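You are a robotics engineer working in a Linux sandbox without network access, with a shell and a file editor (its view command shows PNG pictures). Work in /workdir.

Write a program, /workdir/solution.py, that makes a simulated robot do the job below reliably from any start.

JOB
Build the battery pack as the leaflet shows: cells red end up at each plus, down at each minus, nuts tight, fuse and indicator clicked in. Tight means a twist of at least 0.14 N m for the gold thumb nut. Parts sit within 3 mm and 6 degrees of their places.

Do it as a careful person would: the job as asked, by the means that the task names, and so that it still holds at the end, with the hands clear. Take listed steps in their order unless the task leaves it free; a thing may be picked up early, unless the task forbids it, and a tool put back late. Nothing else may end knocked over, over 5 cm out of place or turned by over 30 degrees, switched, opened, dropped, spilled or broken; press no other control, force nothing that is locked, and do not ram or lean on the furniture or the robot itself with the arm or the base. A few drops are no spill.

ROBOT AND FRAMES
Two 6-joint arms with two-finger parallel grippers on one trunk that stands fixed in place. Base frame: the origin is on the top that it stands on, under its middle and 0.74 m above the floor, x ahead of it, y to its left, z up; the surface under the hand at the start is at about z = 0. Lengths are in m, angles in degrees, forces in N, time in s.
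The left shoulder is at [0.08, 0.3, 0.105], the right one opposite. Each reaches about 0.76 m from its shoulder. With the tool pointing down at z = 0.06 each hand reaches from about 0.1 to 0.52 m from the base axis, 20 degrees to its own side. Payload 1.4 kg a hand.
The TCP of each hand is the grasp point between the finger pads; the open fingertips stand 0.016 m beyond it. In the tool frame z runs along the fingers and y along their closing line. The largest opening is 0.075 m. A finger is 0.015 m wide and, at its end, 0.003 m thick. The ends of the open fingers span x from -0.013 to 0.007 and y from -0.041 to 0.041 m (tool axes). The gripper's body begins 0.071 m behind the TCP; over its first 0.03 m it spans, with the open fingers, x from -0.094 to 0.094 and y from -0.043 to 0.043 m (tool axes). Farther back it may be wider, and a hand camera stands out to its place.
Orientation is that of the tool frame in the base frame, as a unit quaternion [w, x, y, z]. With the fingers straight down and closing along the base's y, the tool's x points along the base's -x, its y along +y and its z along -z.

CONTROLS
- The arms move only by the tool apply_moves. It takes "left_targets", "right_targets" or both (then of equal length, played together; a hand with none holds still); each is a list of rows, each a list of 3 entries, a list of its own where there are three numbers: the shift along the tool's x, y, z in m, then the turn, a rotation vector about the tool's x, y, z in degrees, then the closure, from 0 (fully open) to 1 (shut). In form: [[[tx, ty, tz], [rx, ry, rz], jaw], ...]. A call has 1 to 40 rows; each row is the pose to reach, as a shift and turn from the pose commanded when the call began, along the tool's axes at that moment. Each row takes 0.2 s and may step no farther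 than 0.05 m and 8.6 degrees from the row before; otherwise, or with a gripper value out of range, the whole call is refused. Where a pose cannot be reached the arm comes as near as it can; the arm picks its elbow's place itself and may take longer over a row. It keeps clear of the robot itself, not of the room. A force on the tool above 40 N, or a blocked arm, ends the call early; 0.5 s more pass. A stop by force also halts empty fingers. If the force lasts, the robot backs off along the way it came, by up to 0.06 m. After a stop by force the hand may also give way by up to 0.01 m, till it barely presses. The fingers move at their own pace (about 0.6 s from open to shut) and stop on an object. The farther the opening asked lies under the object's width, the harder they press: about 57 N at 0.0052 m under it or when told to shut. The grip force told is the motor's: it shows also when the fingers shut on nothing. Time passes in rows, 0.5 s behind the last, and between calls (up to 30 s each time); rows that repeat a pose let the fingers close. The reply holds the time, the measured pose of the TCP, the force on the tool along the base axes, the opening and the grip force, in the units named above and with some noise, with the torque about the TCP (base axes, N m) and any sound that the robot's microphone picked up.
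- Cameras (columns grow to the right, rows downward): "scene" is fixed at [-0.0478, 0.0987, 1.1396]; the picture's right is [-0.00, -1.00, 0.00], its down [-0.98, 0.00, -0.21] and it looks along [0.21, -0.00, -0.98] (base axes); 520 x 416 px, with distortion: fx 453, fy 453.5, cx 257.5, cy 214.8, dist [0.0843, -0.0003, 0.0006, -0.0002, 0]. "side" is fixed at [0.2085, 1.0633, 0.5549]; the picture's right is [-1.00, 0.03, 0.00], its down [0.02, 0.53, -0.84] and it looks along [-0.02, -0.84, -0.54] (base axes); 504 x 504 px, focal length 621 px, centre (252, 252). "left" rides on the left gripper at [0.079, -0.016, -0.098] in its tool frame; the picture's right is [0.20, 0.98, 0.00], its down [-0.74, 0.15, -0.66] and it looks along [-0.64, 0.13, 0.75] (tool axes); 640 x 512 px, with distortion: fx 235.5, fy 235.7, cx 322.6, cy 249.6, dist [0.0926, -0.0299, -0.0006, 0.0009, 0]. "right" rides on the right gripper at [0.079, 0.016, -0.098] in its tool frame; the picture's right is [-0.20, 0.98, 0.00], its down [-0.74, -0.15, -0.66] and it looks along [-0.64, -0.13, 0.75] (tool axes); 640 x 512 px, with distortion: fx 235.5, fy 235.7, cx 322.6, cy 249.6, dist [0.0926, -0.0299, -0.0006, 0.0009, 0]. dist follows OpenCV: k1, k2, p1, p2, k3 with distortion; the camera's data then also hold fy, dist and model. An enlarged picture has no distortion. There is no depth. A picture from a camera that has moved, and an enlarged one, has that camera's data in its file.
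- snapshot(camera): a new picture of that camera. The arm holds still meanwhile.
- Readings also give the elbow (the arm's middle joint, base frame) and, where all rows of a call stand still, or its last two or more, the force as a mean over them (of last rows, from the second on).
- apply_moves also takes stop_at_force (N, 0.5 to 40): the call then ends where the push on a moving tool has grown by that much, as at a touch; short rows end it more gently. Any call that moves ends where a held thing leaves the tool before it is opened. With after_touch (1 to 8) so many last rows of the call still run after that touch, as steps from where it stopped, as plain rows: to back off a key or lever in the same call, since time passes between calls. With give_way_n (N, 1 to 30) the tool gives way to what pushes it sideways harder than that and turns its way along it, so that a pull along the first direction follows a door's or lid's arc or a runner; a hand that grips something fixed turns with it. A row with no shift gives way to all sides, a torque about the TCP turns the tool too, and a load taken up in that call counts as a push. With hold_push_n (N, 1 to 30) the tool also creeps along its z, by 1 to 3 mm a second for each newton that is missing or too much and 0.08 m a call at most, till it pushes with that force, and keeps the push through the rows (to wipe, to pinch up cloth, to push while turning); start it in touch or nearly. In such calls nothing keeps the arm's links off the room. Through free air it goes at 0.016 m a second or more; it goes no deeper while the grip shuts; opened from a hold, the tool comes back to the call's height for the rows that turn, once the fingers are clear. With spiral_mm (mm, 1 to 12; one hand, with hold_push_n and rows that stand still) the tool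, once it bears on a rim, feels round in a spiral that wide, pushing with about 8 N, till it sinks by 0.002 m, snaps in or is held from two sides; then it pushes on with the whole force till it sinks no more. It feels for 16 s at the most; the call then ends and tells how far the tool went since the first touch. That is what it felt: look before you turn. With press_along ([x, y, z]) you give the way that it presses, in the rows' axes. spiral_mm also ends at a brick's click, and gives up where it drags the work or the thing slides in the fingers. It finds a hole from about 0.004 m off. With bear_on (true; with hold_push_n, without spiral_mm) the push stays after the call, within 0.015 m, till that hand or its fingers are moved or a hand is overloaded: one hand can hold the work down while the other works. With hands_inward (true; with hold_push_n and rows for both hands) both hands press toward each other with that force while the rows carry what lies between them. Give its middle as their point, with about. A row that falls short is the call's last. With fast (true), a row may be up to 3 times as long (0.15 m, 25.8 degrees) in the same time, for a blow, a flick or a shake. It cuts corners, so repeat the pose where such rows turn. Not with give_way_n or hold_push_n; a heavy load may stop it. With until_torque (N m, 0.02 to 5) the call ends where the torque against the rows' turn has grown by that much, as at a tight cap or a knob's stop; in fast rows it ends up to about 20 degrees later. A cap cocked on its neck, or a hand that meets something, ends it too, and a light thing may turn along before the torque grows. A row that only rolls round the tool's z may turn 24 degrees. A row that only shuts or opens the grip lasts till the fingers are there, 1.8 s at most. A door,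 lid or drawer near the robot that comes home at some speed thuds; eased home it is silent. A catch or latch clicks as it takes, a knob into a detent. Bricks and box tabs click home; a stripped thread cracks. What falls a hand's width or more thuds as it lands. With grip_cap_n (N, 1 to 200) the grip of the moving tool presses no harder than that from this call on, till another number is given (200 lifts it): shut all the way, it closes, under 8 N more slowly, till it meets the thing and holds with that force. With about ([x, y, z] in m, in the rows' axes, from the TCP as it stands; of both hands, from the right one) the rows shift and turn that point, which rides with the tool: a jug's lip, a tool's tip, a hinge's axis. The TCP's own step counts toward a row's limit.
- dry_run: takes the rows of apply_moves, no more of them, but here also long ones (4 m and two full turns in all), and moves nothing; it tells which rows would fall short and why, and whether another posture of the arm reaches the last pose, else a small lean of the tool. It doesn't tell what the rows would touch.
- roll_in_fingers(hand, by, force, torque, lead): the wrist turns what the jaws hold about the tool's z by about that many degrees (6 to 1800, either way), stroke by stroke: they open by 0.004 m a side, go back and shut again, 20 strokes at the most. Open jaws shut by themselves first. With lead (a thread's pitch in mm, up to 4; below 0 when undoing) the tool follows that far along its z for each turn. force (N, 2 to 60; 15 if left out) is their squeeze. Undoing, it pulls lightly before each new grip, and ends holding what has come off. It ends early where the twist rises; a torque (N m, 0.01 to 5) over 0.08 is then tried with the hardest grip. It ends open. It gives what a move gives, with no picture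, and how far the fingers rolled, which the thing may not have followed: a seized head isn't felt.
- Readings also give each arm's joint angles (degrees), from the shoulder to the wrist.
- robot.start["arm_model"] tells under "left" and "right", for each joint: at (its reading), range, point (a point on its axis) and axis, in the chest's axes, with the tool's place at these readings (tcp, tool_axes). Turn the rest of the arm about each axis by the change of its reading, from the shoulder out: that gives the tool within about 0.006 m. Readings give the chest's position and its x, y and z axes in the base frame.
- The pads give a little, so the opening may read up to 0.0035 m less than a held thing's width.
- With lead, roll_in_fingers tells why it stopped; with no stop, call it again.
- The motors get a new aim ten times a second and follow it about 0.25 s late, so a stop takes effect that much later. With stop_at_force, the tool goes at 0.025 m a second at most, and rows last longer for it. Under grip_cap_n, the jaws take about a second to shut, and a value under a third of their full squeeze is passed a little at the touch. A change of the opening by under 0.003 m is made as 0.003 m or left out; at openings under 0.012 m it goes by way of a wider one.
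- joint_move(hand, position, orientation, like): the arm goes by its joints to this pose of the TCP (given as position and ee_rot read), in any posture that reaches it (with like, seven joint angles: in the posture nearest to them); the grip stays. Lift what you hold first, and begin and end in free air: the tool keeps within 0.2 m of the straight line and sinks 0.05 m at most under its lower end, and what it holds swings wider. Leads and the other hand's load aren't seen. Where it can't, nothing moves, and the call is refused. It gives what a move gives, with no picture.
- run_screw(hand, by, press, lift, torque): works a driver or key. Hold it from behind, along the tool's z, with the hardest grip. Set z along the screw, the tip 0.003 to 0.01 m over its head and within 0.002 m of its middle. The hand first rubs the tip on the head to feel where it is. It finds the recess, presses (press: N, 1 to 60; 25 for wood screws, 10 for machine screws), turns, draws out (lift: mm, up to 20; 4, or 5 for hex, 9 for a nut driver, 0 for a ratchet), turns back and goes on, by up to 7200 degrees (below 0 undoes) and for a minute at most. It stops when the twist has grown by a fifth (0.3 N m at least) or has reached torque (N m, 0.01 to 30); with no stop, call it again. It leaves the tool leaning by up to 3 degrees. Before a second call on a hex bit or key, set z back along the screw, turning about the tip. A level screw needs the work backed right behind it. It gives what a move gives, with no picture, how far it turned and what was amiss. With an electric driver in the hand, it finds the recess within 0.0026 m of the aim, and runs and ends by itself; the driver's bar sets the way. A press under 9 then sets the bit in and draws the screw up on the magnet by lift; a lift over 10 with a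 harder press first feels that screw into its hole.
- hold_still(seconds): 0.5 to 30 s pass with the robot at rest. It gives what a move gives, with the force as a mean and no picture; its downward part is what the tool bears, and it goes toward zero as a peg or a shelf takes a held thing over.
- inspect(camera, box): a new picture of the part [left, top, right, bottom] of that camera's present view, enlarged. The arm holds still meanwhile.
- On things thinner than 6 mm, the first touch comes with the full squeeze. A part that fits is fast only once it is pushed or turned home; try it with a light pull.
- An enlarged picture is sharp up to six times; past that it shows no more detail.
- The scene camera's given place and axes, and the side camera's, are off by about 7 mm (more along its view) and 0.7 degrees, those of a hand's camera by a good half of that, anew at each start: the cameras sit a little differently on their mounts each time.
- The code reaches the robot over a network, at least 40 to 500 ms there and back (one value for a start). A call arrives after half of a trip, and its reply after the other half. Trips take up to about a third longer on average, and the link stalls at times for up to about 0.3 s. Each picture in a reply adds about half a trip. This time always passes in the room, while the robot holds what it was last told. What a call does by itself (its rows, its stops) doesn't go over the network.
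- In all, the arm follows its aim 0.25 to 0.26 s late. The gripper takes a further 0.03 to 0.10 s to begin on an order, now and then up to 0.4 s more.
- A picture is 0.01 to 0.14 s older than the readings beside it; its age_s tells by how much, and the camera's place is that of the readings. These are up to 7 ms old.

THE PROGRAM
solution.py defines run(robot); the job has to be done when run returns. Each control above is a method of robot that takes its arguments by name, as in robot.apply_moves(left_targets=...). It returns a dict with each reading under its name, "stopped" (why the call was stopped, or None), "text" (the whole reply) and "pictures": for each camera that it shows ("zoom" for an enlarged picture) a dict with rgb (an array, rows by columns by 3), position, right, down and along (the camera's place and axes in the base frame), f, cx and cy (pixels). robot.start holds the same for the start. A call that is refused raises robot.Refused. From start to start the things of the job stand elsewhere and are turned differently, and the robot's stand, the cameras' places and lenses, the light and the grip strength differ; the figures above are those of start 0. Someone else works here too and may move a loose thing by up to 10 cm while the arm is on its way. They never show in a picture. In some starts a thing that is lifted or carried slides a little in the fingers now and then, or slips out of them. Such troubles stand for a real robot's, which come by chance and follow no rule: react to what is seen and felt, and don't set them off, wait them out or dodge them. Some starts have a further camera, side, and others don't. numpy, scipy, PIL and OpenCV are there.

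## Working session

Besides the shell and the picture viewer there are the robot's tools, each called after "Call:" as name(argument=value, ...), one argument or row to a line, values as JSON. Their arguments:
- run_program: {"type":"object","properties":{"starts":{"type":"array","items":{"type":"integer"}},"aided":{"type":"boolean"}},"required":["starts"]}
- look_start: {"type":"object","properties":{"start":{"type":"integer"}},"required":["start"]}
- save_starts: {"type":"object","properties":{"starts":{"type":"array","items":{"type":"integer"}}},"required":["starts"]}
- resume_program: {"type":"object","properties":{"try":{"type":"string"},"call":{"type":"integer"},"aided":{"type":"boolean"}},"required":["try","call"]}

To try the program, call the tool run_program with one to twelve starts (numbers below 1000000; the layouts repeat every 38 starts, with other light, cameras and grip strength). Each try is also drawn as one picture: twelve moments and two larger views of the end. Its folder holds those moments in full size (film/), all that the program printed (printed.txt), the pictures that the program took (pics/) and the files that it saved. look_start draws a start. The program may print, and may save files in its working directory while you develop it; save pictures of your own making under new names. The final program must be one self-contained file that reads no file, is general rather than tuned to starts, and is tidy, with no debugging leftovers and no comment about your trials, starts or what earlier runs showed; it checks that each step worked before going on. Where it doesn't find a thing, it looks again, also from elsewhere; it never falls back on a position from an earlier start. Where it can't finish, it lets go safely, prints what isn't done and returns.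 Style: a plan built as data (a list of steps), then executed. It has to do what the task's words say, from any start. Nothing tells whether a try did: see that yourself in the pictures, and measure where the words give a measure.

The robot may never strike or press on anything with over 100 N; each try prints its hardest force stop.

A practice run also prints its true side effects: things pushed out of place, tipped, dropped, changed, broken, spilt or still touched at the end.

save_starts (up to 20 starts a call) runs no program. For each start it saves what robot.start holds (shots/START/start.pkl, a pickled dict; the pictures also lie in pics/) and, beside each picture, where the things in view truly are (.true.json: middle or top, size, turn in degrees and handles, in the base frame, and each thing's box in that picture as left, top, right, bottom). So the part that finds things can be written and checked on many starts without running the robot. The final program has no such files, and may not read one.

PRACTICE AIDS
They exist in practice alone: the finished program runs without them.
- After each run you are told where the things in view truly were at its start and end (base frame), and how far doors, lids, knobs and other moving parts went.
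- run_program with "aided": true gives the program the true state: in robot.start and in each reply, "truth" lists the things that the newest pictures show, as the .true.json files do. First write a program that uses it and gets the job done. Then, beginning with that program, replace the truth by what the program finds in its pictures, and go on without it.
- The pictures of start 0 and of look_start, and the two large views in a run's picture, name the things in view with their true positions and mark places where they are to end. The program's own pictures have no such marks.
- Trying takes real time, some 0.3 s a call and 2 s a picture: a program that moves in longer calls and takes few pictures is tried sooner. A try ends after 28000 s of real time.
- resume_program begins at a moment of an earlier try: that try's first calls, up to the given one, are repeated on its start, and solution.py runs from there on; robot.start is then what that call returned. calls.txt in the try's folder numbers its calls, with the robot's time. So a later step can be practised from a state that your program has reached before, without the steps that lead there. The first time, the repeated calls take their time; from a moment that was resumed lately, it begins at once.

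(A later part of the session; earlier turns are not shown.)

```bash
cd /workdir; cat src/e_arm.py src/f_bench.py src/g_eyes.py
```

```text
from d_belief import *

# -------------------------------------------------------------------- arms

ROW_SHIFT, ROW_TURN, ROWS_PER_CALL = 0.045, 8.2, 40


class Trouble(Exception):
    """A step did not go as it should."""


class Arm(Linkage):
    def __init__(self, robot, belief, side):
        start = robot.start
        super().__init__(belief, Chain(start["arm_model"][side], np.array(start["chest position"])))
        self.robot, self.side = robot, side
        self.camera = Body(belief, CAMERA_MOUNTS[side], spread_of(4.0, 0.45), self)
        self.held, self.grip = None, None
        self.trim = np.zeros(6)
        self.read(start)
        self.aim, self.aim_known = self.chain.tool(self.q), False
        self.jaw = float(np.clip(1 - self.width / FULL_OPENING, 0, 1))

    def read(self, reply):
        w, x, y, z = reply[self.side + "_ee_rot"]
        T = pose(reply[self.side + "_position"], Rotation.from_quat([x, y, z, w]).as_matrix())
        self.moved_to(self.chain.solve(T))
        self.width = reply[self.side + "_gripper_width"]
        self.force = np.array(reply[self.side + "_force"], float)
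        self.reply = reply

    @property
    def opening(self):
        return int(round(self.width / MM))

    def call(self, control, **arguments):
        """Use a control after which the pose that the motors aim at is only roughly known."""
        self.read(getattr(self.robot, control)(**arguments))
        self.aim, self.aim_known = self.chain.tool(self.q + self.trim), False
        return self.reply

    def rows(self, aims):
        back = inv(self.aim)
        return [[D[:3, 3].tolist(), np.degrees(vec_of(D[:3, :3])).tolist(), self.jaw] for D in (back @ T for T in aims)]

    def follow(self, aims):
        """Command the motors through poses, one a row."""
        aims = list(aims)
        while aims:
            count = 1
            while count < min(len(aims), ROWS_PER_CALL) and gap(self.aim, aims[count])[1] < 150:
                count += 1
            reply = self.robot.apply_moves(**{self.side + "_targets": self.rows(aims[:count])})
            self.read(reply)
            self.aim, aims = aims[count - 1], aims[count:]
            short = [text for key, text in reply.items() if "out of reach" in key]
            if reply["stopped"] or short:
                self.aim, self.aim_known = self.chain.tool(self.q + self.trim), False
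                raise Trouble(f"the {self.side} arm was stopped: {reply['stopped'] or short[0]}")

    def take_aim(self):
        """In free air: make sure of the pose that the motors aim at."""
        if not self.aim_known:
            limits = self.chain.limits
            q = np.clip(self.q, limits[:, 0] + 1, limits[:, 1] - 1)
            T = self.chain.tool(q)
            x, y, z, w = Rotation.from_matrix(T[:3, :3]).as_quat()
            self.read(self.robot.joint_move(hand=self.side, position=T[:3, 3].tolist(), orientation=[w, x, y, z],
                                            like=self.reply[self.side + "_joint angles"]))
            self.aim, self.aim_known, self.trim = T, True, np.zeros(6)

    def aim_for(self, T):
        limits = self.chain.limits
        return self.chain.tool(np.clip(self.readings_for(T) + self.trim, limits[:, 0] + 0.3, limits[:, 1] - 0.3))

    def line(self, aim, step):
        far, turn = gap(self.aim, aim)
        count = max(math.ceil(far / step), math.ceil(turn / min(ROW_TURN, 400 * step + 1)), 1)
        return [blend(self.aim, aim, (k + 1) / count) for k in range(count)]

    def glide(self, T, step=0.012):
        """Move the tool straight to the true pose T, by that step a row."""
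        self.follow(self.line(self.aim_for(T), step))

    def miss(self, T, points):
        """How far points that ride with the tool are from where they would be at T, mostly sideways."""
        return float(np.linalg.norm((carry(self.pose, points) - carry(T, points)) * [1, 1, 0.6], axis=1).max())

    def settle(self, T, points=((0, 0, 0.01),), within=0.0005, tries=5):
        """Lean on the joints' friction till the tool is at T."""
        for _ in range(tries):
            if self.miss(T, points) < within:
                break
            self.trim = np.clip(self.trim + 0.8 * (self.readings_for(T) - self.q), -2.5, 2.5)
            self.glide(T)
        return self.miss(T, points)

    def set_jaws(self, opening):
        self.jaw = float(np.clip(1 - opening / FULL_OPENING, 0, 1))
        self.follow([self.aim])

    def rest(self, seconds=0.5):
        self.read(self.robot.hold_still(seconds=seconds))
from e_arm import *

# --------------------------------------------- the bench: room and routes

FAR = 0.03
JOINT_ROOM = 2.0
POLE = Shape([turned(0, 0, [(0, 45), (95, 45)], "none", 10),
              Solid(np.vstack([ring(0, 0, 90, 28, 8), ring(-190, 0, 620, 28, 8)]), "none")])
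TURRET = Shape([turned(0, 0, [(0, 44), (70, 44)], "none", 10), block(0, 0, 0, 5, 76, 204, "none")])
LINK_RADII = [0.042, 0.036, 0.034]


def ball_chain(joints, count=(7, 7, 3)):
    """Balls along an arm's upper arm, forearm and wrist: their middles and radii."""
    middles = [joints[..., k:k + 1, :] + np.linspace(0, 1, n)[:, None] * (joints[..., k + 1:k + 2, :] - joints[..., k:k + 1, :])
               for k, n in enumerate(count)]
    return np.concatenate(middles, -2), np.repeat(LINK_RADII, count)


def nearest(points, radii, obstacles):
    """For each batch of balls (first axis), its least room from the obstacles, up to FAR."""
    room = np.full(len(points), FAR)
    low, high = points.min(1), points.max(1)
    reach = FAR + float(np.max(radii))
    for shape, T in obstacles:
        middle, half = carry(T, shape.middle), np.abs(T[:3, :3]) @ shape.half + reach
        near = ((low < middle + half) & (high > middle - half)).all(1)
        if near.any():
            d = shape.distance(carry(inv(T), points[near].reshape(-1, 3)), reach).reshape(-1, points.shape[1])
            room[near] = np.minimum(room[near], (d - radii).min(1))
    return room


def from_balls(points, radii, middles, sizes):
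    d2 = (points ** 2).sum(-1)[..., None] - 2 * points @ np.swapaxes(middles, -1, -2) + (middles ** 2).sum(-1)[..., None, :]
    return ((np.sqrt(np.maximum(d2, 0)) - sizes).min(-1) - radii).min(-1)


def spread_over(T, points):
    return points @ np.swapaxes(T[:, :3, :3], 1, 2) + T[:, None, :3, 3]


class Bench:
    """The arms, the things round them, and the room between them."""

    def __init__(self, robot):
        self.robot = robot
        self.belief = Belief()
        self.arms = [Arm(robot, self.belief, side) for side in ("left", "right")]
        self.things = []
        self.furniture = [(POLE, pose())]
        self.rng = np.random.default_rng(0)

    def other(self, arm):
        return self.arms[arm is self.arms[0]]

    def add(self, kind, T, spread):
        self.things.append(Thing(self.belief, kind, T, spread))
        return self.things[-1]

    def obstacles(self, without=()):
        feet = [(TURRET, arm.ends(arm.faults)[0] @ pose(arm.chain.foot)) for arm in self.arms]
        return self.furniture + feet + [(thing.shape, thing.pose) for thing in self.things if thing not in without]

    def room(self, arm, q, opening, load=None, without=(), other=True):
        """The least room (m) round an arm at each of the readings q, with load = (kind, pose in the tool)."""
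        joints, T = arm.posture(np.atleast_2d(q))
        skin, margins = hand_skin(arm.side, opening)
        if load is not None:
            skin = np.vstack([skin, carry(load[1], load[0].skin)])
            margins = np.r_[margins, np.zeros(len(load[0].skin))]
        points = spread_over(T, skin)
        balls, radii = ball_chain(joints)
        obstacles = self.obstacles(without)
        rooms = [(points[..., 2] - margins).min(1), from_balls(points[:, ::4], margins[::4], balls[:, :7], radii[:7]) + 0.004]
        if other:
            mate = self.other(arm)
            obstacles = obstacles + [(hand_shape(mate.side, mate.opening), mate.pose)]
            mate_balls = ball_chain(mate.posture(mate.q)[0])
            rooms += [from_balls(points[:, ::4], margins[::4] + 0.006, *mate_balls), from_balls(balls, radii + 0.01, *mate_balls)]
        rooms += [nearest(points, margins, obstacles), nearest(balls[:, 3:], radii[3:] + 0.006, obstacles)]
        return np.min(rooms, 0)

    def own_room(self, arm, q, opening):
        load = None if arm.held is None else (arm.held.kind, arm.held.T)
        return self.room(arm, q, opening, load, [arm.held])

    def leg(self, arm, a, b):
        """Readings at short steps from a to b."""
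        T = arm.chain.tool(np.linspace(a, b, 5))
        length = sum(max(far / 0.012, turn / 4.0) for far, turn in map(gap, T, T[1:]))
        return np.linspace(a, b, math.ceil(length) + 2)

    def routes(self, arm, start, goal):
        """Chains of readings from start to goal, the plain ones first."""
        def raised(q, by):
            return q + by * np.array([0, -1, 0.12, 0.25, 0, 0])

        lifts = (0, 3, 7, 12, 20, 30)
        for a, b in sorted(((a, b) for a in lifts for b in lifts), key=lambda ab: sum(ab) + 0.3 * abs(ab[0] - ab[1])):
            yield [start, raised(start, a), raised(goal, b), goal]
        for _ in range(250):
            a, b = self.rng.choice(lifts, 2)
            via = start + self.rng.uniform(0.2, 0.8, 6) * (goal - start)
            via[1:4] = self.rng.uniform([-45, 70, 30], [15, 125, 85])
            first, last = (raised(q, by) + self.rng.normal(0, by / 4, 6) for q, by in ((start, a), (goal, b)))
            yield [start, first, via, last, goal]

    def route(self, arm, goal, opening, wanted=0.016):
        """Readings from here to the goal that keep clear of everything, and the room at each."""
        ends = np.array([arm.q, goal])
        tips, rooms = arm.chain.tool(ends), self.own_room(arm, ends, opening)
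        legs, limits = {}, arm.chain.limits

        def slack(a, b):
            key = a.tobytes() + b.tobytes()
            if key not in legs:
                q = self.leg(arm, a, b)
                T, room = arm.chain.tool(q), self.own_room(arm, q, opening)
                way = np.linalg.norm(
                    (T[:, None, :3] - tips[:, :3]) * [0.04, 0.04, 0.04, 1], axis=(2, 3))
                need = np.minimum((np.minimum(rooms, wanted) - 0.0015 + 0.15 * way).min(1), wanted)
                legs[key] = (q, room, (room - need).min())
            return legs[key]

        best = (-np.inf, None)
        for chain in self.routes(arm, arm.q, goal):
            chain[1:-1] = [np.clip(q, limits[:, 0] + JOINT_ROOM, limits[:, 1] - JOINT_ROOM) if np.abs(q - end).max() > 1e-9 else end
                           for q, end in zip(chain[1:-1], [chain[0]] * (len(chain) - 3) + [chain[-1]])]
            pairs = [(a, b) for a, b in zip(chain, chain[1:]) if a is not b]
            least = np.inf
            for a, b in sorted(pairs, key=lambda ab: np.abs(ab[0] - ab[1]).max()):
                least = min(least, slack(a, b)[2])
                if least <= best[0]:
                    break
            else:
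                best = (least, [slack(a, b) for a, b in pairs])
                if least >= 0:
                    break
        if best[0] < -0.007:
            raise Trouble(f"no clear way for the {arm.side} arm")
        return best[1]

    def travel(self, arm, goal, opening=None):
        """Take an arm to the readings goal by a clear way, slowly where there is little room."""
        arm.take_aim()
        wide = arm.opening if opening is None else int(round(opening / MM))
        aims = [arm.aim]
        legs = self.route(arm, goal, max(wide, arm.opening) if arm.held is None and wide < arm.opening - 25 else wide)
        for q, room, _ in legs:
            T = arm.chain.tool(q)
            pace = np.clip(1.6 * np.minimum(room[1:], room[:-1]), 0.012, ROW_SHIFT)
            rows = np.r_[0, np.cumsum([max(far / step, turn / min(ROW_TURN, 350 * step))
                                       for (far, turn), step in zip(map(gap, T, T[1:]), pace)])]
            share = np.interp(np.linspace(0, rows[-1], math.ceil(rows[-1] + 1e-6) + 1), rows, np.linspace(0, 1, len(q)))
            for s in share[1:]:
                aim = arm.chain.tool(q[0] + s * (q[-1] - q[0]))
                far, turn = gap(aims[-1], aim)
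                aims += ([blend(aims[-1], aim, 0.5)] if far > 0.049 or turn > 8.5 else []) + [aim]
        if opening is not None:
            arm.jaw = float(np.clip(1 - opening / FULL_OPENING, 0, 1))
        arm.trim = np.zeros(6)
        arm.follow(aims[1:])
from f_bench import *

# ------------------------------------------------------------------ looking

FINEST = 5000.0
GOOD_FIT = 0.6


def tempered(fit, shape):
    """A fit with the trust taken out that small errors of the shape and the lens don't allow."""
    ray = carry(fit.T, shape.middle)
    ray_own = fit.T[:3, :3].T @ unit(ray)
    floor = spread_of(0.1, 0.06 + 0.006 / shape.radius)
    floor[:3, :3] += np.outer(ray_own, ray_own) * (np.linalg.norm(ray) * 0.00008 / shape.radius) ** 2
    A = adjoint(pose(shape.middle))
    keep = np.linalg.inv(np.eye(6) + fit.information @ A @ floor @ A.T)
    information = keep @ fit.information
    return Fit(fit.T, (information + information.T) / 2, keep @ fit.pull, fit.score, fit.count)


class Eyes:
    """Takes pictures and tells the belief what they show."""

    def __init__(self, bench):
        self.bench, self.robot, self.belief = bench, bench.robot, bench.belief
        self.cameras = {arm.side: arm.camera for arm in bench.arms}
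        self.lenses = {name: View(picture) for name, picture in self.robot.start["pictures"].items()}
        for name, view in self.lenses.items():
            if name not in self.cameras:
                self.cameras[name] = Body(self.belief, view.told, spread_of((7, 7, 12), 0.7))

    def picture(self, name, box=None):
        if box is None:
            view = View(self.robot.snapshot(camera=name)["pictures"][name])
        else:
            view = View(self.robot.inspect(camera=name, box=box)["pictures"]["zoom"])
        for arm in self.bench.arms:
            if arm.side == name:
                arm.moved_to(arm.chain.solve(view.told @ inv(CAMERA_MOUNTS[name])))
        view.name, view.pose = name, self.cameras[name].pose
        return view

    def close_up(self, name, points, margin=0.008):
        """A picture of the part of a camera's view that holds the points."""
        lens = self.lenses[name]
        local = carry(inv(self.cameras[name].pose), points)
        uv = np.clip(lens.pixels(local), 0, lens.size - 1)
        per_metre = lens.f[0] / max(np.median(local[:, 2]), 0.05)
        share = ((np.ptp(uv, axis=0) + 2 * margin * per_metre) / lens.size).max()
        size = lens.size * max(share, per_metre / FINEST, 1 / 6)
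        if share > 0.9:
            return self.picture(name)
        corner = np.clip((uv.min(0) + uv.max(0) - size) / 2, 0, lens.size - 1 - size)
        return self.picture(name, [int(v) for v in np.r_[corner, corner + size]])

    def hiders(self, name, thing=None):
        """What may stand between a camera and a thing, in the camera's frame."""
        back = inv(self.cameras[name].pose)
        found = [(other.shape, back @ other.pose, 0.0012) for other in self.bench.things
                 if other is not thing and (thing is None or gap(other.pose, thing.pose)[0] < 0.3)]
        for arm in self.bench.arms:
            hand = hand_shape(arm.side, arm.opening)
            found.append((Shape(hand.solids[:8]) if arm.side == name else hand, back @ arm.pose, 0.0015))
        return found

    def fit(self, view, thing, extra):
        frame = self.cameras[view.name].frame().inverse() @ thing.frame()
        fit = fit_shape(view, thing.shape, frame.T, self.belief.spread(frame) + extra, self.hiders(view.name, thing))
        return frame, tempered(fit, thing.shape)

    def measure(self, view, thing, doubts):
        """Find a thing in a picture; if it isn't where it was, allow for each of the doubts in turn."""
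        camera = self.cameras[view.name]
        best = None
        for doubt in doubts:
            frame, fit = self.fit(view, thing, doubt)
            if best is None or fit.score > best[1].score + 0.04:
                best = (frame, fit, doubt)
            if fit.score > 0.8:
                break
        frame, fit, doubt = best
        if fit.score < GOOD_FIT or fit.count < 25:
            return fit
        if self.belief.surprise(frame, fit) > 4.5:
            thing.loosen(doubt)
        self.belief.learn(lambda: camera.frame().inverse() @ thing.frame(), fit)
        view.pose = camera.pose
        return fit

    def check_fingers(self, arm):
        """Find where a hand's camera sits, from the fingers in its picture."""
        hand = hand_shape(arm.side, 75)
        view = self.close_up(arm.side, carry(arm.pose, [[0, -0.055, -0.012], [0, 0.055, -0.012], [0, 0, 0.02]]))
        tips = Shape(hand.solids[:4] + [block(-20, 0, -70, -36, 90, 140, "none")])

        def relation():
            return arm.camera.frame().inverse() @ arm.frame()

        fit = fit_shape(view, tips, relation().T, self.belief.spread(relation()))
        if fit.score > GOOD_FIT:
            self.belief.learn(relation, tempered(fit, Shape(hand.solids[:2])))
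        return fit
```

```bash
cd /workdir; cat dev/xl2.py; cat solution.py
```

```text
import sys,pickle,time,json,os
sys.path[:0]=['/workdir/src','/workdir/dev']
from g_eyes import *
from geo import draw
np.set_printoptions(precision=2,suppress=True,linewidth=170)
U=np.array([1000]*3+[57.296]*3)
KN={'pack base':BASE,'lithium cell':CELL,'spacer frame':SPACER,'contact bridge':BRIDGE,'gold thumb nut':NUT,'plug-in fuse':FUSE,'charge indicator':INDICATOR}
def truth_pose(t):
    k=KN[t['name']]; c=np.array(t['centre']); h=k.shape.corners[:,2].max()/2
    return flat(*c,t['yaw'])@spin(X,t['tilt']*(1 if k is FUSE else 1))@pose((0,0,-h))
def doubt_for(th,big=False):
    R=th.pose[:3,:3]; yaw=0.01 if th.kind.round else 1
    if isinstance(th.parent,Arm):
        A=adjoint(inv(th.T)@pose((0,0,0.008))); return A@spread_of(*(((4,.6,4),(2,10,2)) if big else ((1.2,.4,1.2),(1,2,1))))@A.T
    return spread_of(*(((10,10,1.5),(1.5,1.5,12*yaw)) if big else ((1.5,1.5,.3),(.3,.3,1.5*yaw))),R)
class X_:
    def __init__(s,robot,start):
        s.robot=robot; s.n=0; s.log=[]
        st=pickle.load(open(f'/workdir/shots/{start}/start.pkl','rb'))
        for k in('arm_model','chest position','pictures'):
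            if k not in robot.start or k=='pictures': robot.start[k]=st[k]
        s.b=Bench(robot); s.e=Eyes(s.b); s.L,s.R=s.b.arms; s.t={}
        for t in json.load(open(f'/workdir/shots/{start}/pics/000_scene.true.json'))['things']:
            if t['name'] in KN:
                k=KN[t['name']]; T=truth_pose(t)
                s.t.setdefault(k.name,[]).append(s.b.add(k,T,spread_of((2,2,.5),(.3,.3,.01 if k.round else 1.5) if k not in(FUSE,INDICATOR) else 4,T[:3,:3])))
    def look(s,arm,things,points=None,tag='',margin=0.01):
        side=arm if isinstance(arm,str) else arm.side
        pts=np.vstack([carry(t.pose,t.shape.corners) for t in things]) if points is None else points
        q0=None if isinstance(arm,str) else arm.chain.tool(arm.q)
        v=s.e.close_up(side,pts,margin); im=None; out=[]
        for th in things:
            before=inv(s.e.cameras[side].pose)@th.pose
            f=s.e.measure(v,th,[doubt_for(th),doubt_for(th,True)]); now=inv(s.e.cameras[side].pose)@th.pose
            d=(s.e.cameras[side].pose[:3,:3]@(now[:3,3]-before[:3,3]))*1000
            out.append('%s %.2f/%d d=%s a=%.1f'%(th.kind.name,f.score,f.count,d.round(1),gap(now,before)[1]))
            im=draw(v,th.shape,now,s.e.hiders(side,th),im=im)
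            s.log.append(dict(kind=th.kind.name,rgb=v.rgb,f=v.f,c=v.c,dist=v.dist,T=now,hid=[(getattr(o,'name',None),) for o in()],n=s.n,tool=inv(s.e.cameras[side].pose)@(s.L if side=='left' else s.R).pose,open=(s.L if side=='left' else s.R).opening,side=side,score=f.score))
        cv2.imwrite('v%02d_%s.png'%(s.n,tag),im); s.n+=1
        print('  look',s.n-1,tag,'; '.join(out),'' if q0 is None else 'creep %.1f'%(gap(q0,arm.chain.tool(arm.q))[0]*1000),flush=True)
    def save(s): pickle.dump(s.log,open('log.pkl','wb'))
    def best(s,arm,Ts,opening,backs=(0,0.04),load=None,without=(),n=40,lift=None):
        Ts=np.array(Ts); path=np.stack([Ts@pose((0,0,-b)) if lift is None else shifted(Ts,[0,0,b]) for b in backs],1)
        q=arm.readings_for(path); rm=arm.chain.room(q).min(1); cost=np.abs(q[:,0,5])/200-np.minimum(rm,8)/8
        out=[]
        for i in np.argsort(cost)[:n]:
            if rm[i]>JOINT_ROOM: out.append((cost[i]-min(s.b.room(arm,q[i],opening,load,without).min(),0.006)*400,i))
        i=min(out)[1]; print('  best',i,'room',(s.b.room(arm,q[i],opening,load,without)*1000).round(1),q[i,0].round(0)); return i
    def pick(s,arm,th,gi,extra=0.016,lift=0.03):
        gs=[(th.kind.grips[g],tw) for g in np.atleast_1d(gi) for tw in th.kind.twins]
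        op=gs[0][0].width+extra
        g,tw=gs[s.best(arm,[th.pose@tw@g.T for g,tw in gs],int(op*1000),without=[th])]
        G=lambda b=0:th.pose@tw@g.T@pose((0,0,-b))
        s.b.travel(arm,arm.readings_for(G(0.045)),op); s.look(arm,[th],tag='hover')
        arm.glide(G(0.022)); print('  settle',arm.settle(G(0.022),within=.0008)*1000); s.look(arm,[th],tag='near')
        arm.glide(G(),0.005); print('  settle',arm.settle(G(),within=.0008)*1000, offset(G(),arm.pose)*U)
        arm.set_jaws(0); print('  width',arm.width,arm.reply[arm.side+'_grip_force'],offset(G(),arm.pose)*U,arm.force)
        s.took(arm,th,g,tw)
        arm.glide(shifted(arm.pose,[0,0,lift]),0.006); s.look(arm,[th],tag='held'); print('  in hand',offset(inv(tw@g.T),th.T)*U,arm.width)
        return g
    def took(s,arm,th,g,tw):
        C=pose((0,0,0.016-g.depth)); L0=inv(tw@g.T)
        d=offset(C,inv(arm.pose)@th.pose@inv(L0)@C)*[1,0,1,0,1,0]
        L=nudge(C,d)@inv(C)@L0; A=adjoint(inv(L)@C)
        th.reset(L,A@spread_of((.7,.3,.7),(1,1.5,1))@A.T,arm); arm.held,arm.grip=th,g
    def release(s,arm,op,back=0.03):
        th=arm.held; th.attach(None); arm.held=None; arm.set_jaws(op); th.loosen(spread_of(.7,1))
        arm.glide(arm.pose@pose((0,0,-back)),0.008)
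    def survey(s,arm,things,n,dmax=0.26):
        rng=s.b.rng; pts=np.vstack([carry(t.pose,t.shape.corners) for t in things]); c=pts.mean(0); lens=s.e.lenses[arm.side]
        for k in range(n):
            for _ in range(100000):
                T=pose([*(c[:2]+rng.uniform(-.15,.15,2)),rng.uniform(0.05,0.2)],rot([*rng.normal(size=2),0],rng.uniform(0,35))@rot(Z,rng.uniform(-180,180))@DOWN)
                loc=carry(inv(T@arm.camera.T),pts); uv=lens.pixels(loc)
                if loc[:,2].min()<0.05 or np.linalg.norm(loc.mean(0))>dmax or not(lens.within(uv,40).all() and uv[:,1].max()<235): continue
                q=arm.readings_for(T)
                if arm.chain.room(q)>4 and s.b.own_room(arm,q,arm.opening)[0]>0.022: break
            s.b.travel(arm,q); s.look(arm,things,tag='survey')
import sys; sys.path.insert(0,'/workdir/dev')
from xl2 import *
def run(robot):
    x=X_(robot,7); L,R,b,e=x.L,x.R,x.b,x.e; base=x.t['base'][0]; J=[]
    b.furniture+=[(Shape([block(0,0,0,16,144,88,'none')]),flat(.376,-.11,0,-96)),(Shape([block(0,0,0,16,132,104,'none')]),flat(.3,.232,0,-99)),(Shape([block(0,0,0,250,200,600,'none')]),flat(.6,0,0,0))]
    try:
        for a in(L,R):
            a.take_aim(); a.glide(shifted(a.pose,[-0.12,0,0.04]),0.03); e.check_fingers(a)
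        ind=x.t['indicator'][0]
        for a,th in((L,ind),(R,x.t['nut'][0])):
            x.survey(a,[base],2); Ms=[]
            for k in range(7):
                q0=a.q; x.survey(a,[th],1,0.17); q1=a.q; a.rest(); v=e.picture(a.side,[300,200,400,280]); a.read(a.reply)
                Ms.append(offset(CAMERA_MOUNTS[a.side],inv(a.chain.tool(a.q))@v.told)*U)
                for i in range(5):
                    q0=a.q; d=b.rng.normal(0,1.0 if i<2 else 0.3,6); qa=a.chain.solve(a.aim)+d; a.follow([a.chain.tool(qa-d/2),a.chain.tool(qa)]); J.append((a.side,q0,a.q,qa,d))
            print(a.side,np.mean(Ms,0),np.std(Ms,0))
            b.travel(a,np.array([-20 if a is L else -20,-35,105,85,90,0.]))
    finally: x.save(); pickle.dump(J,open('J.pkl','wb'))
```

View /workdir/start0/pics/000_side.png

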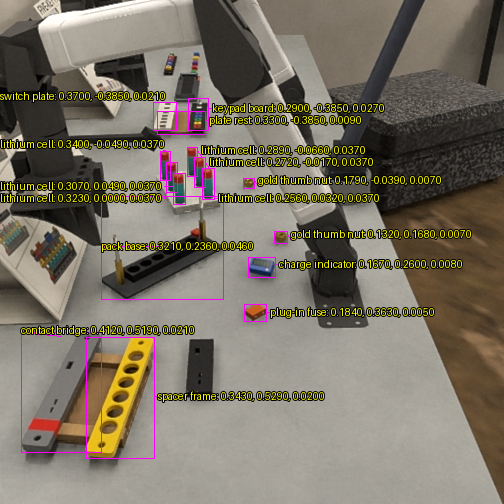

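```bash
cd /workdir; python3 - <<'E'
import json
for s in (0,1,10):
    d=json.load(open(f'shots/{s}/pics/000_scene.true.json'))
    print(s, [k for k in d])
    for t in d['things']:
        print('  ',t)
E
cat dev/geo.py dev/mont.py
```

```text
0 ['time_s', 'things']
   {'name': 'pack base', 'centre': [0.321, 0.236, 0.046], 'size': [0.196, 0.068, 0.092], 'yaw': 44.0, 'tilt': 0, 'foot_top_z': [0.0, 0.092], 'box': [165, 136, 232, 205]}
   {'name': 'lithium cell', 'centre': [0.256, 0.032, 0.037], 'size': [0.018, 0.018, 0.065], 'yaw': -71.0, 'tilt': 0, 'foot_top_z': [0.004, 0.069], 'box': [273, 185, 281, 198]}
   {'name': 'lithium cell', 'centre': [0.272, -0.017, 0.037], 'size': [0.018, 0.018, 0.065], 'yaw': -71.0, 'tilt': 0, 'foot_top_z': [0.004, 0.069], 'box': [292, 178, 301, 191]}
   {'name': 'lithium cell', 'centre': [0.289, -0.066, 0.037], 'size': [0.018, 0.018, 0.065], 'yaw': -71.0, 'tilt': 0, 'foot_top_z': [0.004, 0.069], 'box': [310, 172, 321, 186]}
   {'name': 'lithium cell', 'centre': [0.307, 0.049, 0.037], 'size': [0.018, 0.018, 0.065], 'yaw': -71.0, 'tilt': 0, 'foot_top_z': [0.004, 0.069], 'box': [266, 165, 275, 178]}
   {'name': 'lithium cell', 'centre': [0.323, 0.0, 0.037], 'size': [0.018, 0.018, 0.065], 'yaw': -71.0, 'tilt': 0, 'foot_top_z': [0.004, 0.069], 'box': [285, 159, 294, 173]}
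   {'name': 'lithium cell', 'centre': [0.34, -0.049, 0.037], 'size': [0.018, 0.018, 0.065], 'yaw': -71.0, 'tilt': 0, 'foot_top_z': [0.004, 0.069], 'box': [304, 153, 314, 167]}
   {'name': 'spacer frame', 'centre': [0.343, 0.529, 0.02], 'size': [0.184, 0.03, 0.008], 'yaw': -98.0, 'tilt': 0, 'foot_top_z': [0.016, 0.024], 'box': [46, 148, 109, 169]}
   {'name': 'contact bridge', 'centre': [0.412, 0.519, 0.021], 'size': [0.184, 0.03, 0.01], 'yaw': -98.0, 'tilt': 0, 'foot_top_z': [0.016, 0.026], 'box': [51, 122, 115, 142]}
   {'name': 'gold thumb nut', 'centre': [0.132, 0.168, 0.007], 'size': [0.021, 0.021, 0.013], 'yaw': 106.0, 'tilt': 0, 'foot_top_z': [0.0, 0.013], 'box': [218, 238, 227, 246]}
   {'name': 'gold thumb nut', 'centre': [0.179, -0.039, 0.007], 'size': [0.021, 0.021, 0.013], 'yaw': 81.0, 'tilt': 0, 'foot_top_z': [0.0, 0.013], 'box': [300, 220, 308, 228]}
   {'name': 'plug-in fuse', 'centre': [0.184, 0.363, 0.005], 'size': [0.026, 0.01, 0.024], 'yaw': -141.0, 'tilt': 88, 'foot_top_z': [-0.001, 0.01]}
   {'name': 'charge indicator', 'centre': [0.167, 0.26, 0.008], 'size': [0.036, 0.022, 0.02], 'yaw': 158.0, 'tilt': 23, 'foot_top_z': [-0.006, 0.021], 'box': [179, 219, 193, 235]}
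   {'name': 'switch plate', 'centre': [0.37, -0.385, 0.021], 'size': [0.18, 0.04, 0.005], 'yaw': -90.0, 'tilt': 0, 'foot_top_z': [0.018, 0.023], 'box': [401, 144, 473, 160]}
   {'name': 'plate rest', 'centre': [0.33, -0.385, 0.009], 'size': [0.14, 0.11, 0.018], 'yaw': -90.0, 'tilt': 0, 'foot_top_z': [0.0, 0.018], 'box': [406, 150, 443, 183]}
   {'name': 'keypad board', 'centre': [0.29, -0.385, 0.027], 'size': [0.18, 0.04, 0.018], 'yaw': -90.0, 'tilt': 0, 'foot_top_z': [0.018, 0.036], 'box': [402, 174, 434, 189]}
1 ['time_s', 'things']
   {'name': 'pack base', 'centre': [0.248, 0.064, 0.046], 'size': [0.196, 0.068, 0.092], 'yaw': 57.0, 'tilt': 0, 'foot_top_z': [0.0, 0.092], 'box': [237, 179, 317, 228]}
   {'name': 'lithium cell', 'centre': [0.314, -0.148, 0.033], 'size': [0.018, 0.018, 0.065], 'yaw': -176.0, 'tilt': 0, 'foot_top_z': [0.0, 0.065], 'box': [244, 277, 252, 289]}
   {'name': 'lithium cell', 'centre': [0.381, -0.167, 0.037], 'size': [0.018, 0.018, 0.065], 'yaw': -111.0, 'tilt': 0, 'foot_top_z': [0.004, 0.069], 'box': [261, 300, 269, 311]}
   {'name': 'lithium cell', 'centre': [0.363, -0.216, 0.037], 'size': [0.018, 0.018, 0.065], 'yaw': -111.0, 'tilt': 0, 'foot_top_z': [0.004, 0.069], 'box': [243, 313, 251, 323]}
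   {'name': 'lithium cell', 'centre': [0.45, -0.138, 0.037], 'size': [0.018, 0.018, 0.065], 'yaw': -111.0, 'tilt': 0, 'foot_top_z': [0.004, 0.069], 'box': [291, 308, 300, 319]}
   {'name': 'lithium cell', 'centre': [0.432, -0.186, 0.037], 'size': [0.018, 0.018, 0.065], 'yaw': -111.0, 'tilt': 0, 'foot_top_z': [0.004, 0.069], 'box': [273, 320, 281, 330]}
   {'name': 'lithium cell', 'centre': [0.285, -0.35, 0.033], 'size': [0.018, 0.018, 0.065], 'yaw': 144.0, 'tilt': 0, 'foot_top_z': [0.0, 0.065], 'box': [180, 340, 192, 349]}
   {'name': 'spacer frame', 'centre': [0.338, 0.285, 0.02], 'size': [0.184, 0.03, 0.008], 'yaw': -89.0, 'tilt': 0, 'foot_top_z': [0.016, 0.024], 'box': [331, 127, 380, 186]}
   {'name': 'contact bridge', 'centre': [0.408, 0.287, 0.021], 'size': [0.184, 0.03, 0.01], 'yaw': -89.0, 'tilt': 0, 'foot_top_z': [0.016, 0.026], 'box': [354, 149, 394, 202]}
   {'name': 'gold thumb nut', 'centre': [0.153, -0.095, 0.007], 'size': [0.021, 0.021, 0.013], 'yaw': -1.0, 'tilt': 0, 'foot_top_z': [0.0, 0.013], 'box': [205, 225, 214, 235]}
   {'name': 'gold thumb nut', 'centre': [0.28, -0.238, 0.007], 'size': [0.021, 0.021, 0.013], 'yaw': -159.0, 'tilt': 0, 'foot_top_z': [0.0, 0.013], 'box': [210, 301, 218, 310]}
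   {'name': 'plug-in fuse', 'centre': [0.259, 0.351, 0.015], 'size': [0.026, 0.01, 0.024], 'yaw': -68.0, 'tilt': 0, 'foot_top_z': [0.003, 0.027], 'box': [342, 114, 348, 126]}
   {'name': 'charge indicator', 'centre': [0.237, 0.219, 0.008], 'size': [0.036, 0.022, 0.02], 'yaw': -108.0, 'tilt': 23, 'foot_top_z': [-0.006, 0.021], 'box': [300, 147, 317, 161]}
   {'name': 'frame rest', 'centre': [0.373, 0.286, 0.008], 'size': [0.132, 0.104, 0.016], 'yaw': -89.0, 'tilt': 0, 'foot_top_z': [0.0, 0.016], 'box': [336, 134, 394, 197]}
   {'name': 'cell block', 'centre': [0.406, -0.177, 0.008], 'size': [0.144, 0.088, 0.016], 'yaw': -111.0, 'tilt': 0, 'foot_top_z': [0.0, 0.016], 'box': [236, 285, 305, 340]}
   {'name': 'fuse holder', 'centre': [0.269, 0.327, 0.005], 'size': [0.096, 0.032, 0.01], 'yaw': -68.0, 'tilt': 0, 'foot_top_z': [0.0, 0.01], 'box': [332, 113, 352, 150]}
10 ['time_s', 'things']
   {'name': 'pack base', 'centre': [0.272, 0.079, 0.046], 'size': [0.196, 0.068, 0.092], 'yaw': -44.0, 'tilt': 0, 'foot_top_z': [0.0, 0.092], 'box': [178, 197, 213, 292]}
   {'name': 'lithium cell', 'centre': [0.306, -0.103, 0.037], 'size': [0.018, 0.018, 0.065], 'yaw': -84.0, 'tilt': 0, 'foot_top_z': [0.004, 0.069], 'box': [234, 164, 243, 181]}
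   {'name': 'lithium cell', 'centre': [0.312, -0.155, 0.037], 'size': [0.018, 0.018, 0.065], 'yaw': -84.0, 'tilt': 0, 'foot_top_z': [0.004, 0.069], 'box': [248, 145, 257, 163]}
   {'name': 'lithium cell', 'centre': [0.317, -0.206, 0.037], 'size': [0.018, 0.018, 0.065], 'yaw': -84.0, 'tilt': 0, 'foot_top_z': [0.004, 0.069], 'box': [262, 128, 271, 146]}
   {'name': 'lithium cell', 'centre': [0.36, -0.097, 0.037], 'size': [0.018, 0.018, 0.065], 'yaw': -84.0, 'tilt': 0, 'foot_top_z': [0.004, 0.069], 'box': [214, 150, 224, 168]}
   {'name': 'lithium cell', 'centre': [0.365, -0.149, 0.037], 'size': [0.018, 0.018, 0.065], 'yaw': -84.0, 'tilt': 0, 'foot_top_z': [0.004, 0.069], 'box': [228, 132, 237, 150]}
   {'name': 'lithium cell', 'centre': [0.26, -0.335, 0.033], 'size': [0.018, 0.018, 0.065], 'yaw': 126.0, 'tilt': 0, 'foot_top_z': [0.0, 0.065], 'box': [316, 105, 328, 125]}
   {'name': 'spacer frame', 'centre': [0.38, 0.282, 0.02], 'size': [0.184, 0.03, 0.008], 'yaw': -85.0, 'tilt': 0, 'foot_top_z': [0.016, 0.024], 'box': [55, 243, 123, 323]}
   {'name': 'contact bridge', 'centre': [0.45, 0.289, 0.021], 'size': [0.184, 0.03, 0.01], 'yaw': -85.0, 'tilt': 0, 'foot_top_z': [0.016, 0.026], 'box': [46, 225, 98, 280]}
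   {'name': 'gold thumb nut', 'centre': [0.228, -0.103, 0.007], 'size': [0.021, 0.021, 0.013], 'yaw': -95.0, 'tilt': 0, 'foot_top_z': [0.0, 0.013], 'box': [260, 194, 270, 204]}
   {'name': 'gold thumb nut', 'centre': [0.104, -0.166, 0.007], 'size': [0.021, 0.021, 0.013], 'yaw': 131.0, 'tilt': 0, 'foot_top_z': [0.0, 0.013], 'box': [321, 209, 331, 220]}
   {'name': 'plug-in fuse', 'centre': [0.239, 0.391, 0.005], 'size': [0.026, 0.01, 0.024], 'yaw': -35.0, 'tilt': 88, 'foot_top_z': [-0.001, 0.01], 'box': [92, 372, 106, 378]}
   {'name': 'charge indicator', 'centre': [0.248, 0.24, 0.011], 'size': [0.036, 0.022, 0.02], 'yaw': 15.0, 'tilt': 24, 'foot_top_z': [-0.005, 0.028], 'box': [138, 301, 159, 318]}
   {'name': 'frame rest', 'centre': [0.415, 0.286, 0.008], 'size': [0.132, 0.104, 0.016], 'yaw': -85.0, 'tilt': 0, 'foot_top_z': [0.0, 0.016], 'box': [58, 243, 118, 293]}
   {'name': 'fuse holder', 'centre': [0.275, 0.24, 0.005], 'size': [0.096, 0.032, 0.01], 'yaw': -95.0, 'tilt': 0, 'foot_top_z': [0.0, 0.01], 'box': [116, 280, 163, 323]}
   {'name': 'cell block', 'centre': [0.338, -0.152, 0.008], 'size': [0.144, 0.088, 0.016], 'yaw': -84.0, 'tilt': 0, 'foot_top_z': [0.0, 0.016], 'box': [209, 119, 276, 189]}
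import sys,glob,pickle,time; sys.path[:0]=['/workdir/src','/workdir/dev']
from b_sight import *
from mont import mont
np.set_printoptions(precision=3,suppress=True,linewidth=200)
def cross_mark(x,y,z,l,w):
    a,b=l/2,w/2
    return np.array([[x+i,y+j,z] for i,j in((a,b),(b,b),(b,a),(-b,a),(-b,b),(-a,b),(-a,-b),(-b,-b),(-b,-a),(b,-a),(b,-b),(a,-b))])
BASE=dict(pz=5,pr=5,pb=0.5,bl=140,bw=26,bz=17,pitch=23,disc=4.5,dz=5,mouth=9.6,mz=15.5,sx=82,hexr=5.5,hexz=48,sr=3,my=-23.5,ml=12,mw=3,nl=12,nw=3,tx=-87,ty=-23,tl=14,tz=12,td=3.5,ph=0,tip=2)
def base(g):
    g=type('G',(),g)
    xs=(np.arange(6)-2.5)*g.pitch
    S=[block(0,0,0,g.pz,196,68,'dark',g.pr,g.pb),block(0,0,g.pz,g.bz,g.bl,g.bw,'dark'),block(g.tx,g.ty,g.pz,g.tz,g.tl,g.tl,'red',1.5,0.5)]
    for x in(-g.sx,g.sx): S+=[turned(x,0,[(g.pz,g.hexr),(g.hexz,g.hexr)],'gold',6,g.ph),turned(x,0,[(g.hexz,g.sr),(90,g.sr),(92,g.tip)],'any',16)]
    M=[Mark(ring(x,0,g.dz,g.disc),'bright',ring(x,0,g.mz,g.mouth)) for x in xs]
    M+=[Mark(cross_mark(x,g.my,g.pz,g.ml,g.mw),'red') if i%2==0 else Mark(oblong(x,g.my,g.pz,g.nl,g.nw),'bright') for i,x in enumerate(xs)]
    M+=[Mark(ring(g.tx,g.ty,g.tz,g.td),'bright')]
    return Shape(S,M)
def draw(view,shape,T,others=(),scale=1,im=None,col=(0,255,0)):
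    if im is None: im=cv2.resize(view.rgb[:,:,::-1],None,fx=scale,fy=scale,interpolation=cv2.INTER_CUBIC)
    p,n,c=outlines(view,shape,T,others,spacing=4/scale*1.5)
    if len(p):
      for u,v in (view.pixels(carry(T,p))+0.5)*scale-0.5: cv2.circle(im,(int(round(u*8)),int(round(v*8))),6,col,-1,cv2.LINE_AA,3)
    return im
def cam_spread(T,shift,turn):
    A=adjoint(inv(T)); return A@spread_of(shift,turn)@A.T
if __name__=='__main__':
    log=pickle.load(open('runs/007_start0/log.pkl','rb'))
    sh=base(BASE); ims=[];out=[]
    for e in log:
        if e['tag']=='pic' and e['name'].startswith('base'):
            v=View(e['pic']); G=inv(v.pose)@flat(0.321,0.236,0,44)
            t=time.time();f=fit_shape(v,sh,G,cam_spread(G,6,2.5))
            D=inv(G@inv(f.T)); 
            print(e['name'],round(f.score,2),f.count,round(time.time()-t,2),offset(v.pose,flat(0.321,0.236,0,44)@inv(f.T))*([1000]*3+[57.3]*3))
            ims.append(draw(v,sh,f.T,im=draw(v,sh,G,col=(255,0,255))));out.append((e,f.T))
    mont(ims[:6],3,'view/a.png'); pickle.dump(out,open('dev/basefits.pkl','wb'))
import sys,cv2,numpy as np
def mont(ims,cols,out,scale=1):
    ims=[cv2.imread(i) if isinstance(i,str) else i for i in ims]
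    ims=[cv2.resize(i,None,fx=scale,fy=scale,interpolation=cv2.INTER_AREA if scale<1 else cv2.INTER_CUBIC) for i in ims]
    h=max(i.shape[0] for i in ims);w=max(i.shape[1] for i in ims)
    rows=(len(ims)+cols-1)//cols
    s=np.zeros((h*rows,w*cols,3),np.uint8)
    for k,i in enumerate(ims): s[k//cols*h:k//cols*h+i.shape[0],k%cols*w:k%cols*w+i.shape[1]]=i
    cv2.imwrite(out,s)
if __name__=='__main__':
    mont(sys.argv[4:],int(sys.argv[2]),sys.argv[1],float(sys.argv[3]))
```

View /workdir/view/a.png

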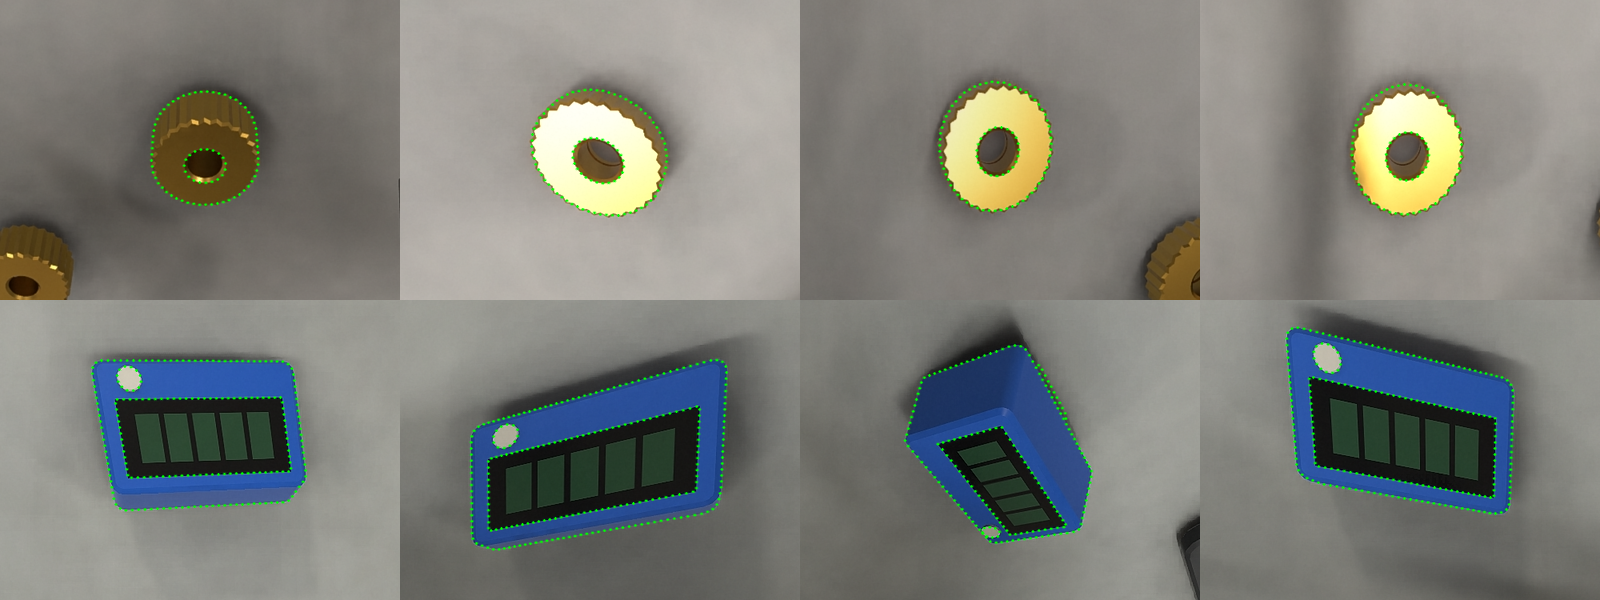

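```bash
cd /workdir; cat dev/geo5.py; sed -n 1,32p dev/geo4.py; python3 - <<'E'
import json,collections
c=collections.Counter()
for s in range(38):
    for cam in('scene','side','left','right'):
        try: d=json.load(open(f'shots/{s}/pics/000_{cam}.true.json'))
        except: continue
        for t in d['things']: c[t['name'],tuple(t['size'])]+=1
for k,v in c.most_common(): print(k,v)
E
```

```text
from geo4 import *
def nut(g,i=0):
    g=G(g); return Shape([turned(0,0,[(g.z0,g.r),(13,g.r)],'gold'),turned(0,0,[(0,g.rc),(g.z0,g.rc)],'gold')],[Mark(ring(0,0,13-g.d,g.rh),'dark')])
def ind(g,i=0):
    g=G(g); return Shape([block(0,0,g.z0,20,36,g.w,'blue',g.r,g.b),block(0,5,0,g.z0,g.pl,g.pw,'dark')],[Mark(oblong(0,g.wy,g.wz,g.wl,g.ww),'dark'),Mark(ring(g.dx,g.dy,g.dz,g.dr),'bright')])
k=sys.argv[1]; build,g={'nut':(nut,dict(z0=4,r=10.2,rc=6.5,d=.5,rh=3.8)),'indicator':(ind,dict(z0=7,w=22,r=2.5,b=.8,pl=11.6,pw=4.6,wy=2.4,wz=20,wl=30,ww=13,dx=12,dy=-7.4,dz=20.2,dr=1.8))}[k]
V,T,O=views_of('runs/013_start7/log.pkl',k)
g,T=bundle(build,g,V,T,others=O,prior=(1,.7),widths=(8,6,4,3,2,1.5,1.2,1.2),gs=1.5)
mont([draw(v,build(g),t,o)[100:400,120:520] for v,t,o in zip(V,T,O)][:4],4,'view/%s.png'%k)
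from bundle import *
from c_parts import hand_shape,POCKETS,STUDS,plus_sign
def views_of(path,kind,sel=None):
    V=[];T=[];O=[]
    for e in pickle.load(open(path,'rb')):
        if e['kind']==kind and (sel is None or e['n'] in sel):
            v=View(dict(rgb=e['rgb'],right=X,down=Y,along=Z,position=np.zeros(3),f=e['f'][0],fy=e['f'][1],cx=e['c'][0],cy=e['c'][1],dist=e['dist']))
            V.append(v);T.append(e['T']);O.append([(Shape(hand_shape(e['side'],e['open']).solids[:8]),e['tool'],0.0015)])
    return V,T,O
def cell(g,i=0):
    g=G(g)
    return Shape([turned(0,0,[(0,g.r-g.b0),(g.b0,g.r),(g.zr,g.r)],'teal',32),turned(0,0,[(g.zr,g.rr),(g.zt-g.b1,g.rr),(g.zt,g.rr-g.b1)],'red',32)],[Mark(ring(0,0,g.zb,g.rb),'any')])
def base2(g,i=0):
    g=G(g)
    S=[block(0,0,0,g.pz,196,68,'dark',5,.7),block(0,0,g.pz,g.bz,g.bl,g.bw,'any'),block(g.tx,g.ty,g.pz,g.tz,g.tl,g.tl,'red',1.5,.5)]
    for x in STUDS: S+=[turned(x,0,[(5,6),(g.hz,6)],'gold',6),turned(x,0,[(g.hz,3),(g.sz-g.sb,3),(g.sz,g.sr)],'any',16)]
    M=[Mark(ring(x,0,g.dz,g.dr),'bright',ring(x,0,g.mz,g.mr)) for x in POCKETS]+[Mark(ring(x,0,g.mz,g.mr),'dark') for x in POCKETS]
    M+=[Mark(plus_sign(x,g.my,g.pz,12.4,3.15),'red') for x in POCKETS[::2]]+[Mark(oblong(x,g.my,g.pz,12.4,3.2),'bright') for x in POCKETS[1::2]]+[Mark(ring(g.tx,g.ty,g.tz,3.5),'bright')]
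    return Shape(S,M)
if __name__=='__main__':
  if sys.argv[1]=='cell':
    V,T,O=views_of('runs/012_start7/log.pkl','cell',(5,6,12,13,14,18,19,11))
    g=dict(r=9.1,b0=.8,zr=52,rr=9.2,zt=64.5,b1=.8,zb=65,rb=4)
    T=[fit_shape(v,cell(g),t,spread_of(2,(2,2,.01)),o).T for v,t,o in zip(V,T,O)]
    g,T=bundle(cell,g,V,T,others=O,prior=(1.5,1.5),widths=(8,6,4,3,2,1.5,1.2,1.2),fixed=('zb',))
    mont([draw(v,cell(g),t,o) for v,t,o in zip(V,T,O)][::3],3,'view/cell.png')
  else:
    V,T,O=views_of('runs/012_start7/log.pkl','base',(0,1,2))
    for e,t in pickle.load(open('dev/basefits.pkl','rb'))[:10:2]: V.append(View(e['pic']));T.append(t);O.append(())
    g=dict(pz=5.1,bz=21,bl=140,bw=27,tx=-88,ty=-22,tz=15.2,tl=15.7,hz=45.3,sz=92,sb=1,sr=2.2,dz=8,dr=5,mz=21,mr=9.7,my=-24.1)
    g,T=bundle(base2,g,V,T,others=O,prior=(1,.5),widths=(5,4,3,2,1.5,1.2,1.2))
    mont([draw(v,base2(g),t,o) for v,t,o in zip(V,T,O)][:3],3,'view/base.png')
('lithium cell', (0.018, 0.018, 0.065)) 912
('gold thumb nut', (0.021, 0.021, 0.013)) 304
('pack base', (0.196, 0.068, 0.092)) 152
('spacer frame', (0.184, 0.03, 0.008)) 152
('contact bridge', (0.184, 0.03, 0.01)) 152
('plug-in fuse', (0.026, 0.01, 0.024)) 152
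('charge indicator', (0.036, 0.022, 0.02)) 152
('frame rest', (0.132, 0.104, 0.016)) 128
('cell block', (0.144, 0.088, 0.016)) 128
('fuse holder', (0.096, 0.032, 0.01)) 120
('switch plate', (0.18, 0.04, 0.005)) 28
('plate rest', (0.14, 0.11, 0.018)) 16
('leaflet', (0.42, 0.193, 0.265)) 16
('keypad board', (0.18, 0.04, 0.018)) 8
('signal generator', (0.16, 0.129, 0.095)) 4
('blue plug', (0.014, 0.014, 0.052)) 4
('keypad case', (0.2, 0.062, 0.022)) 4
```

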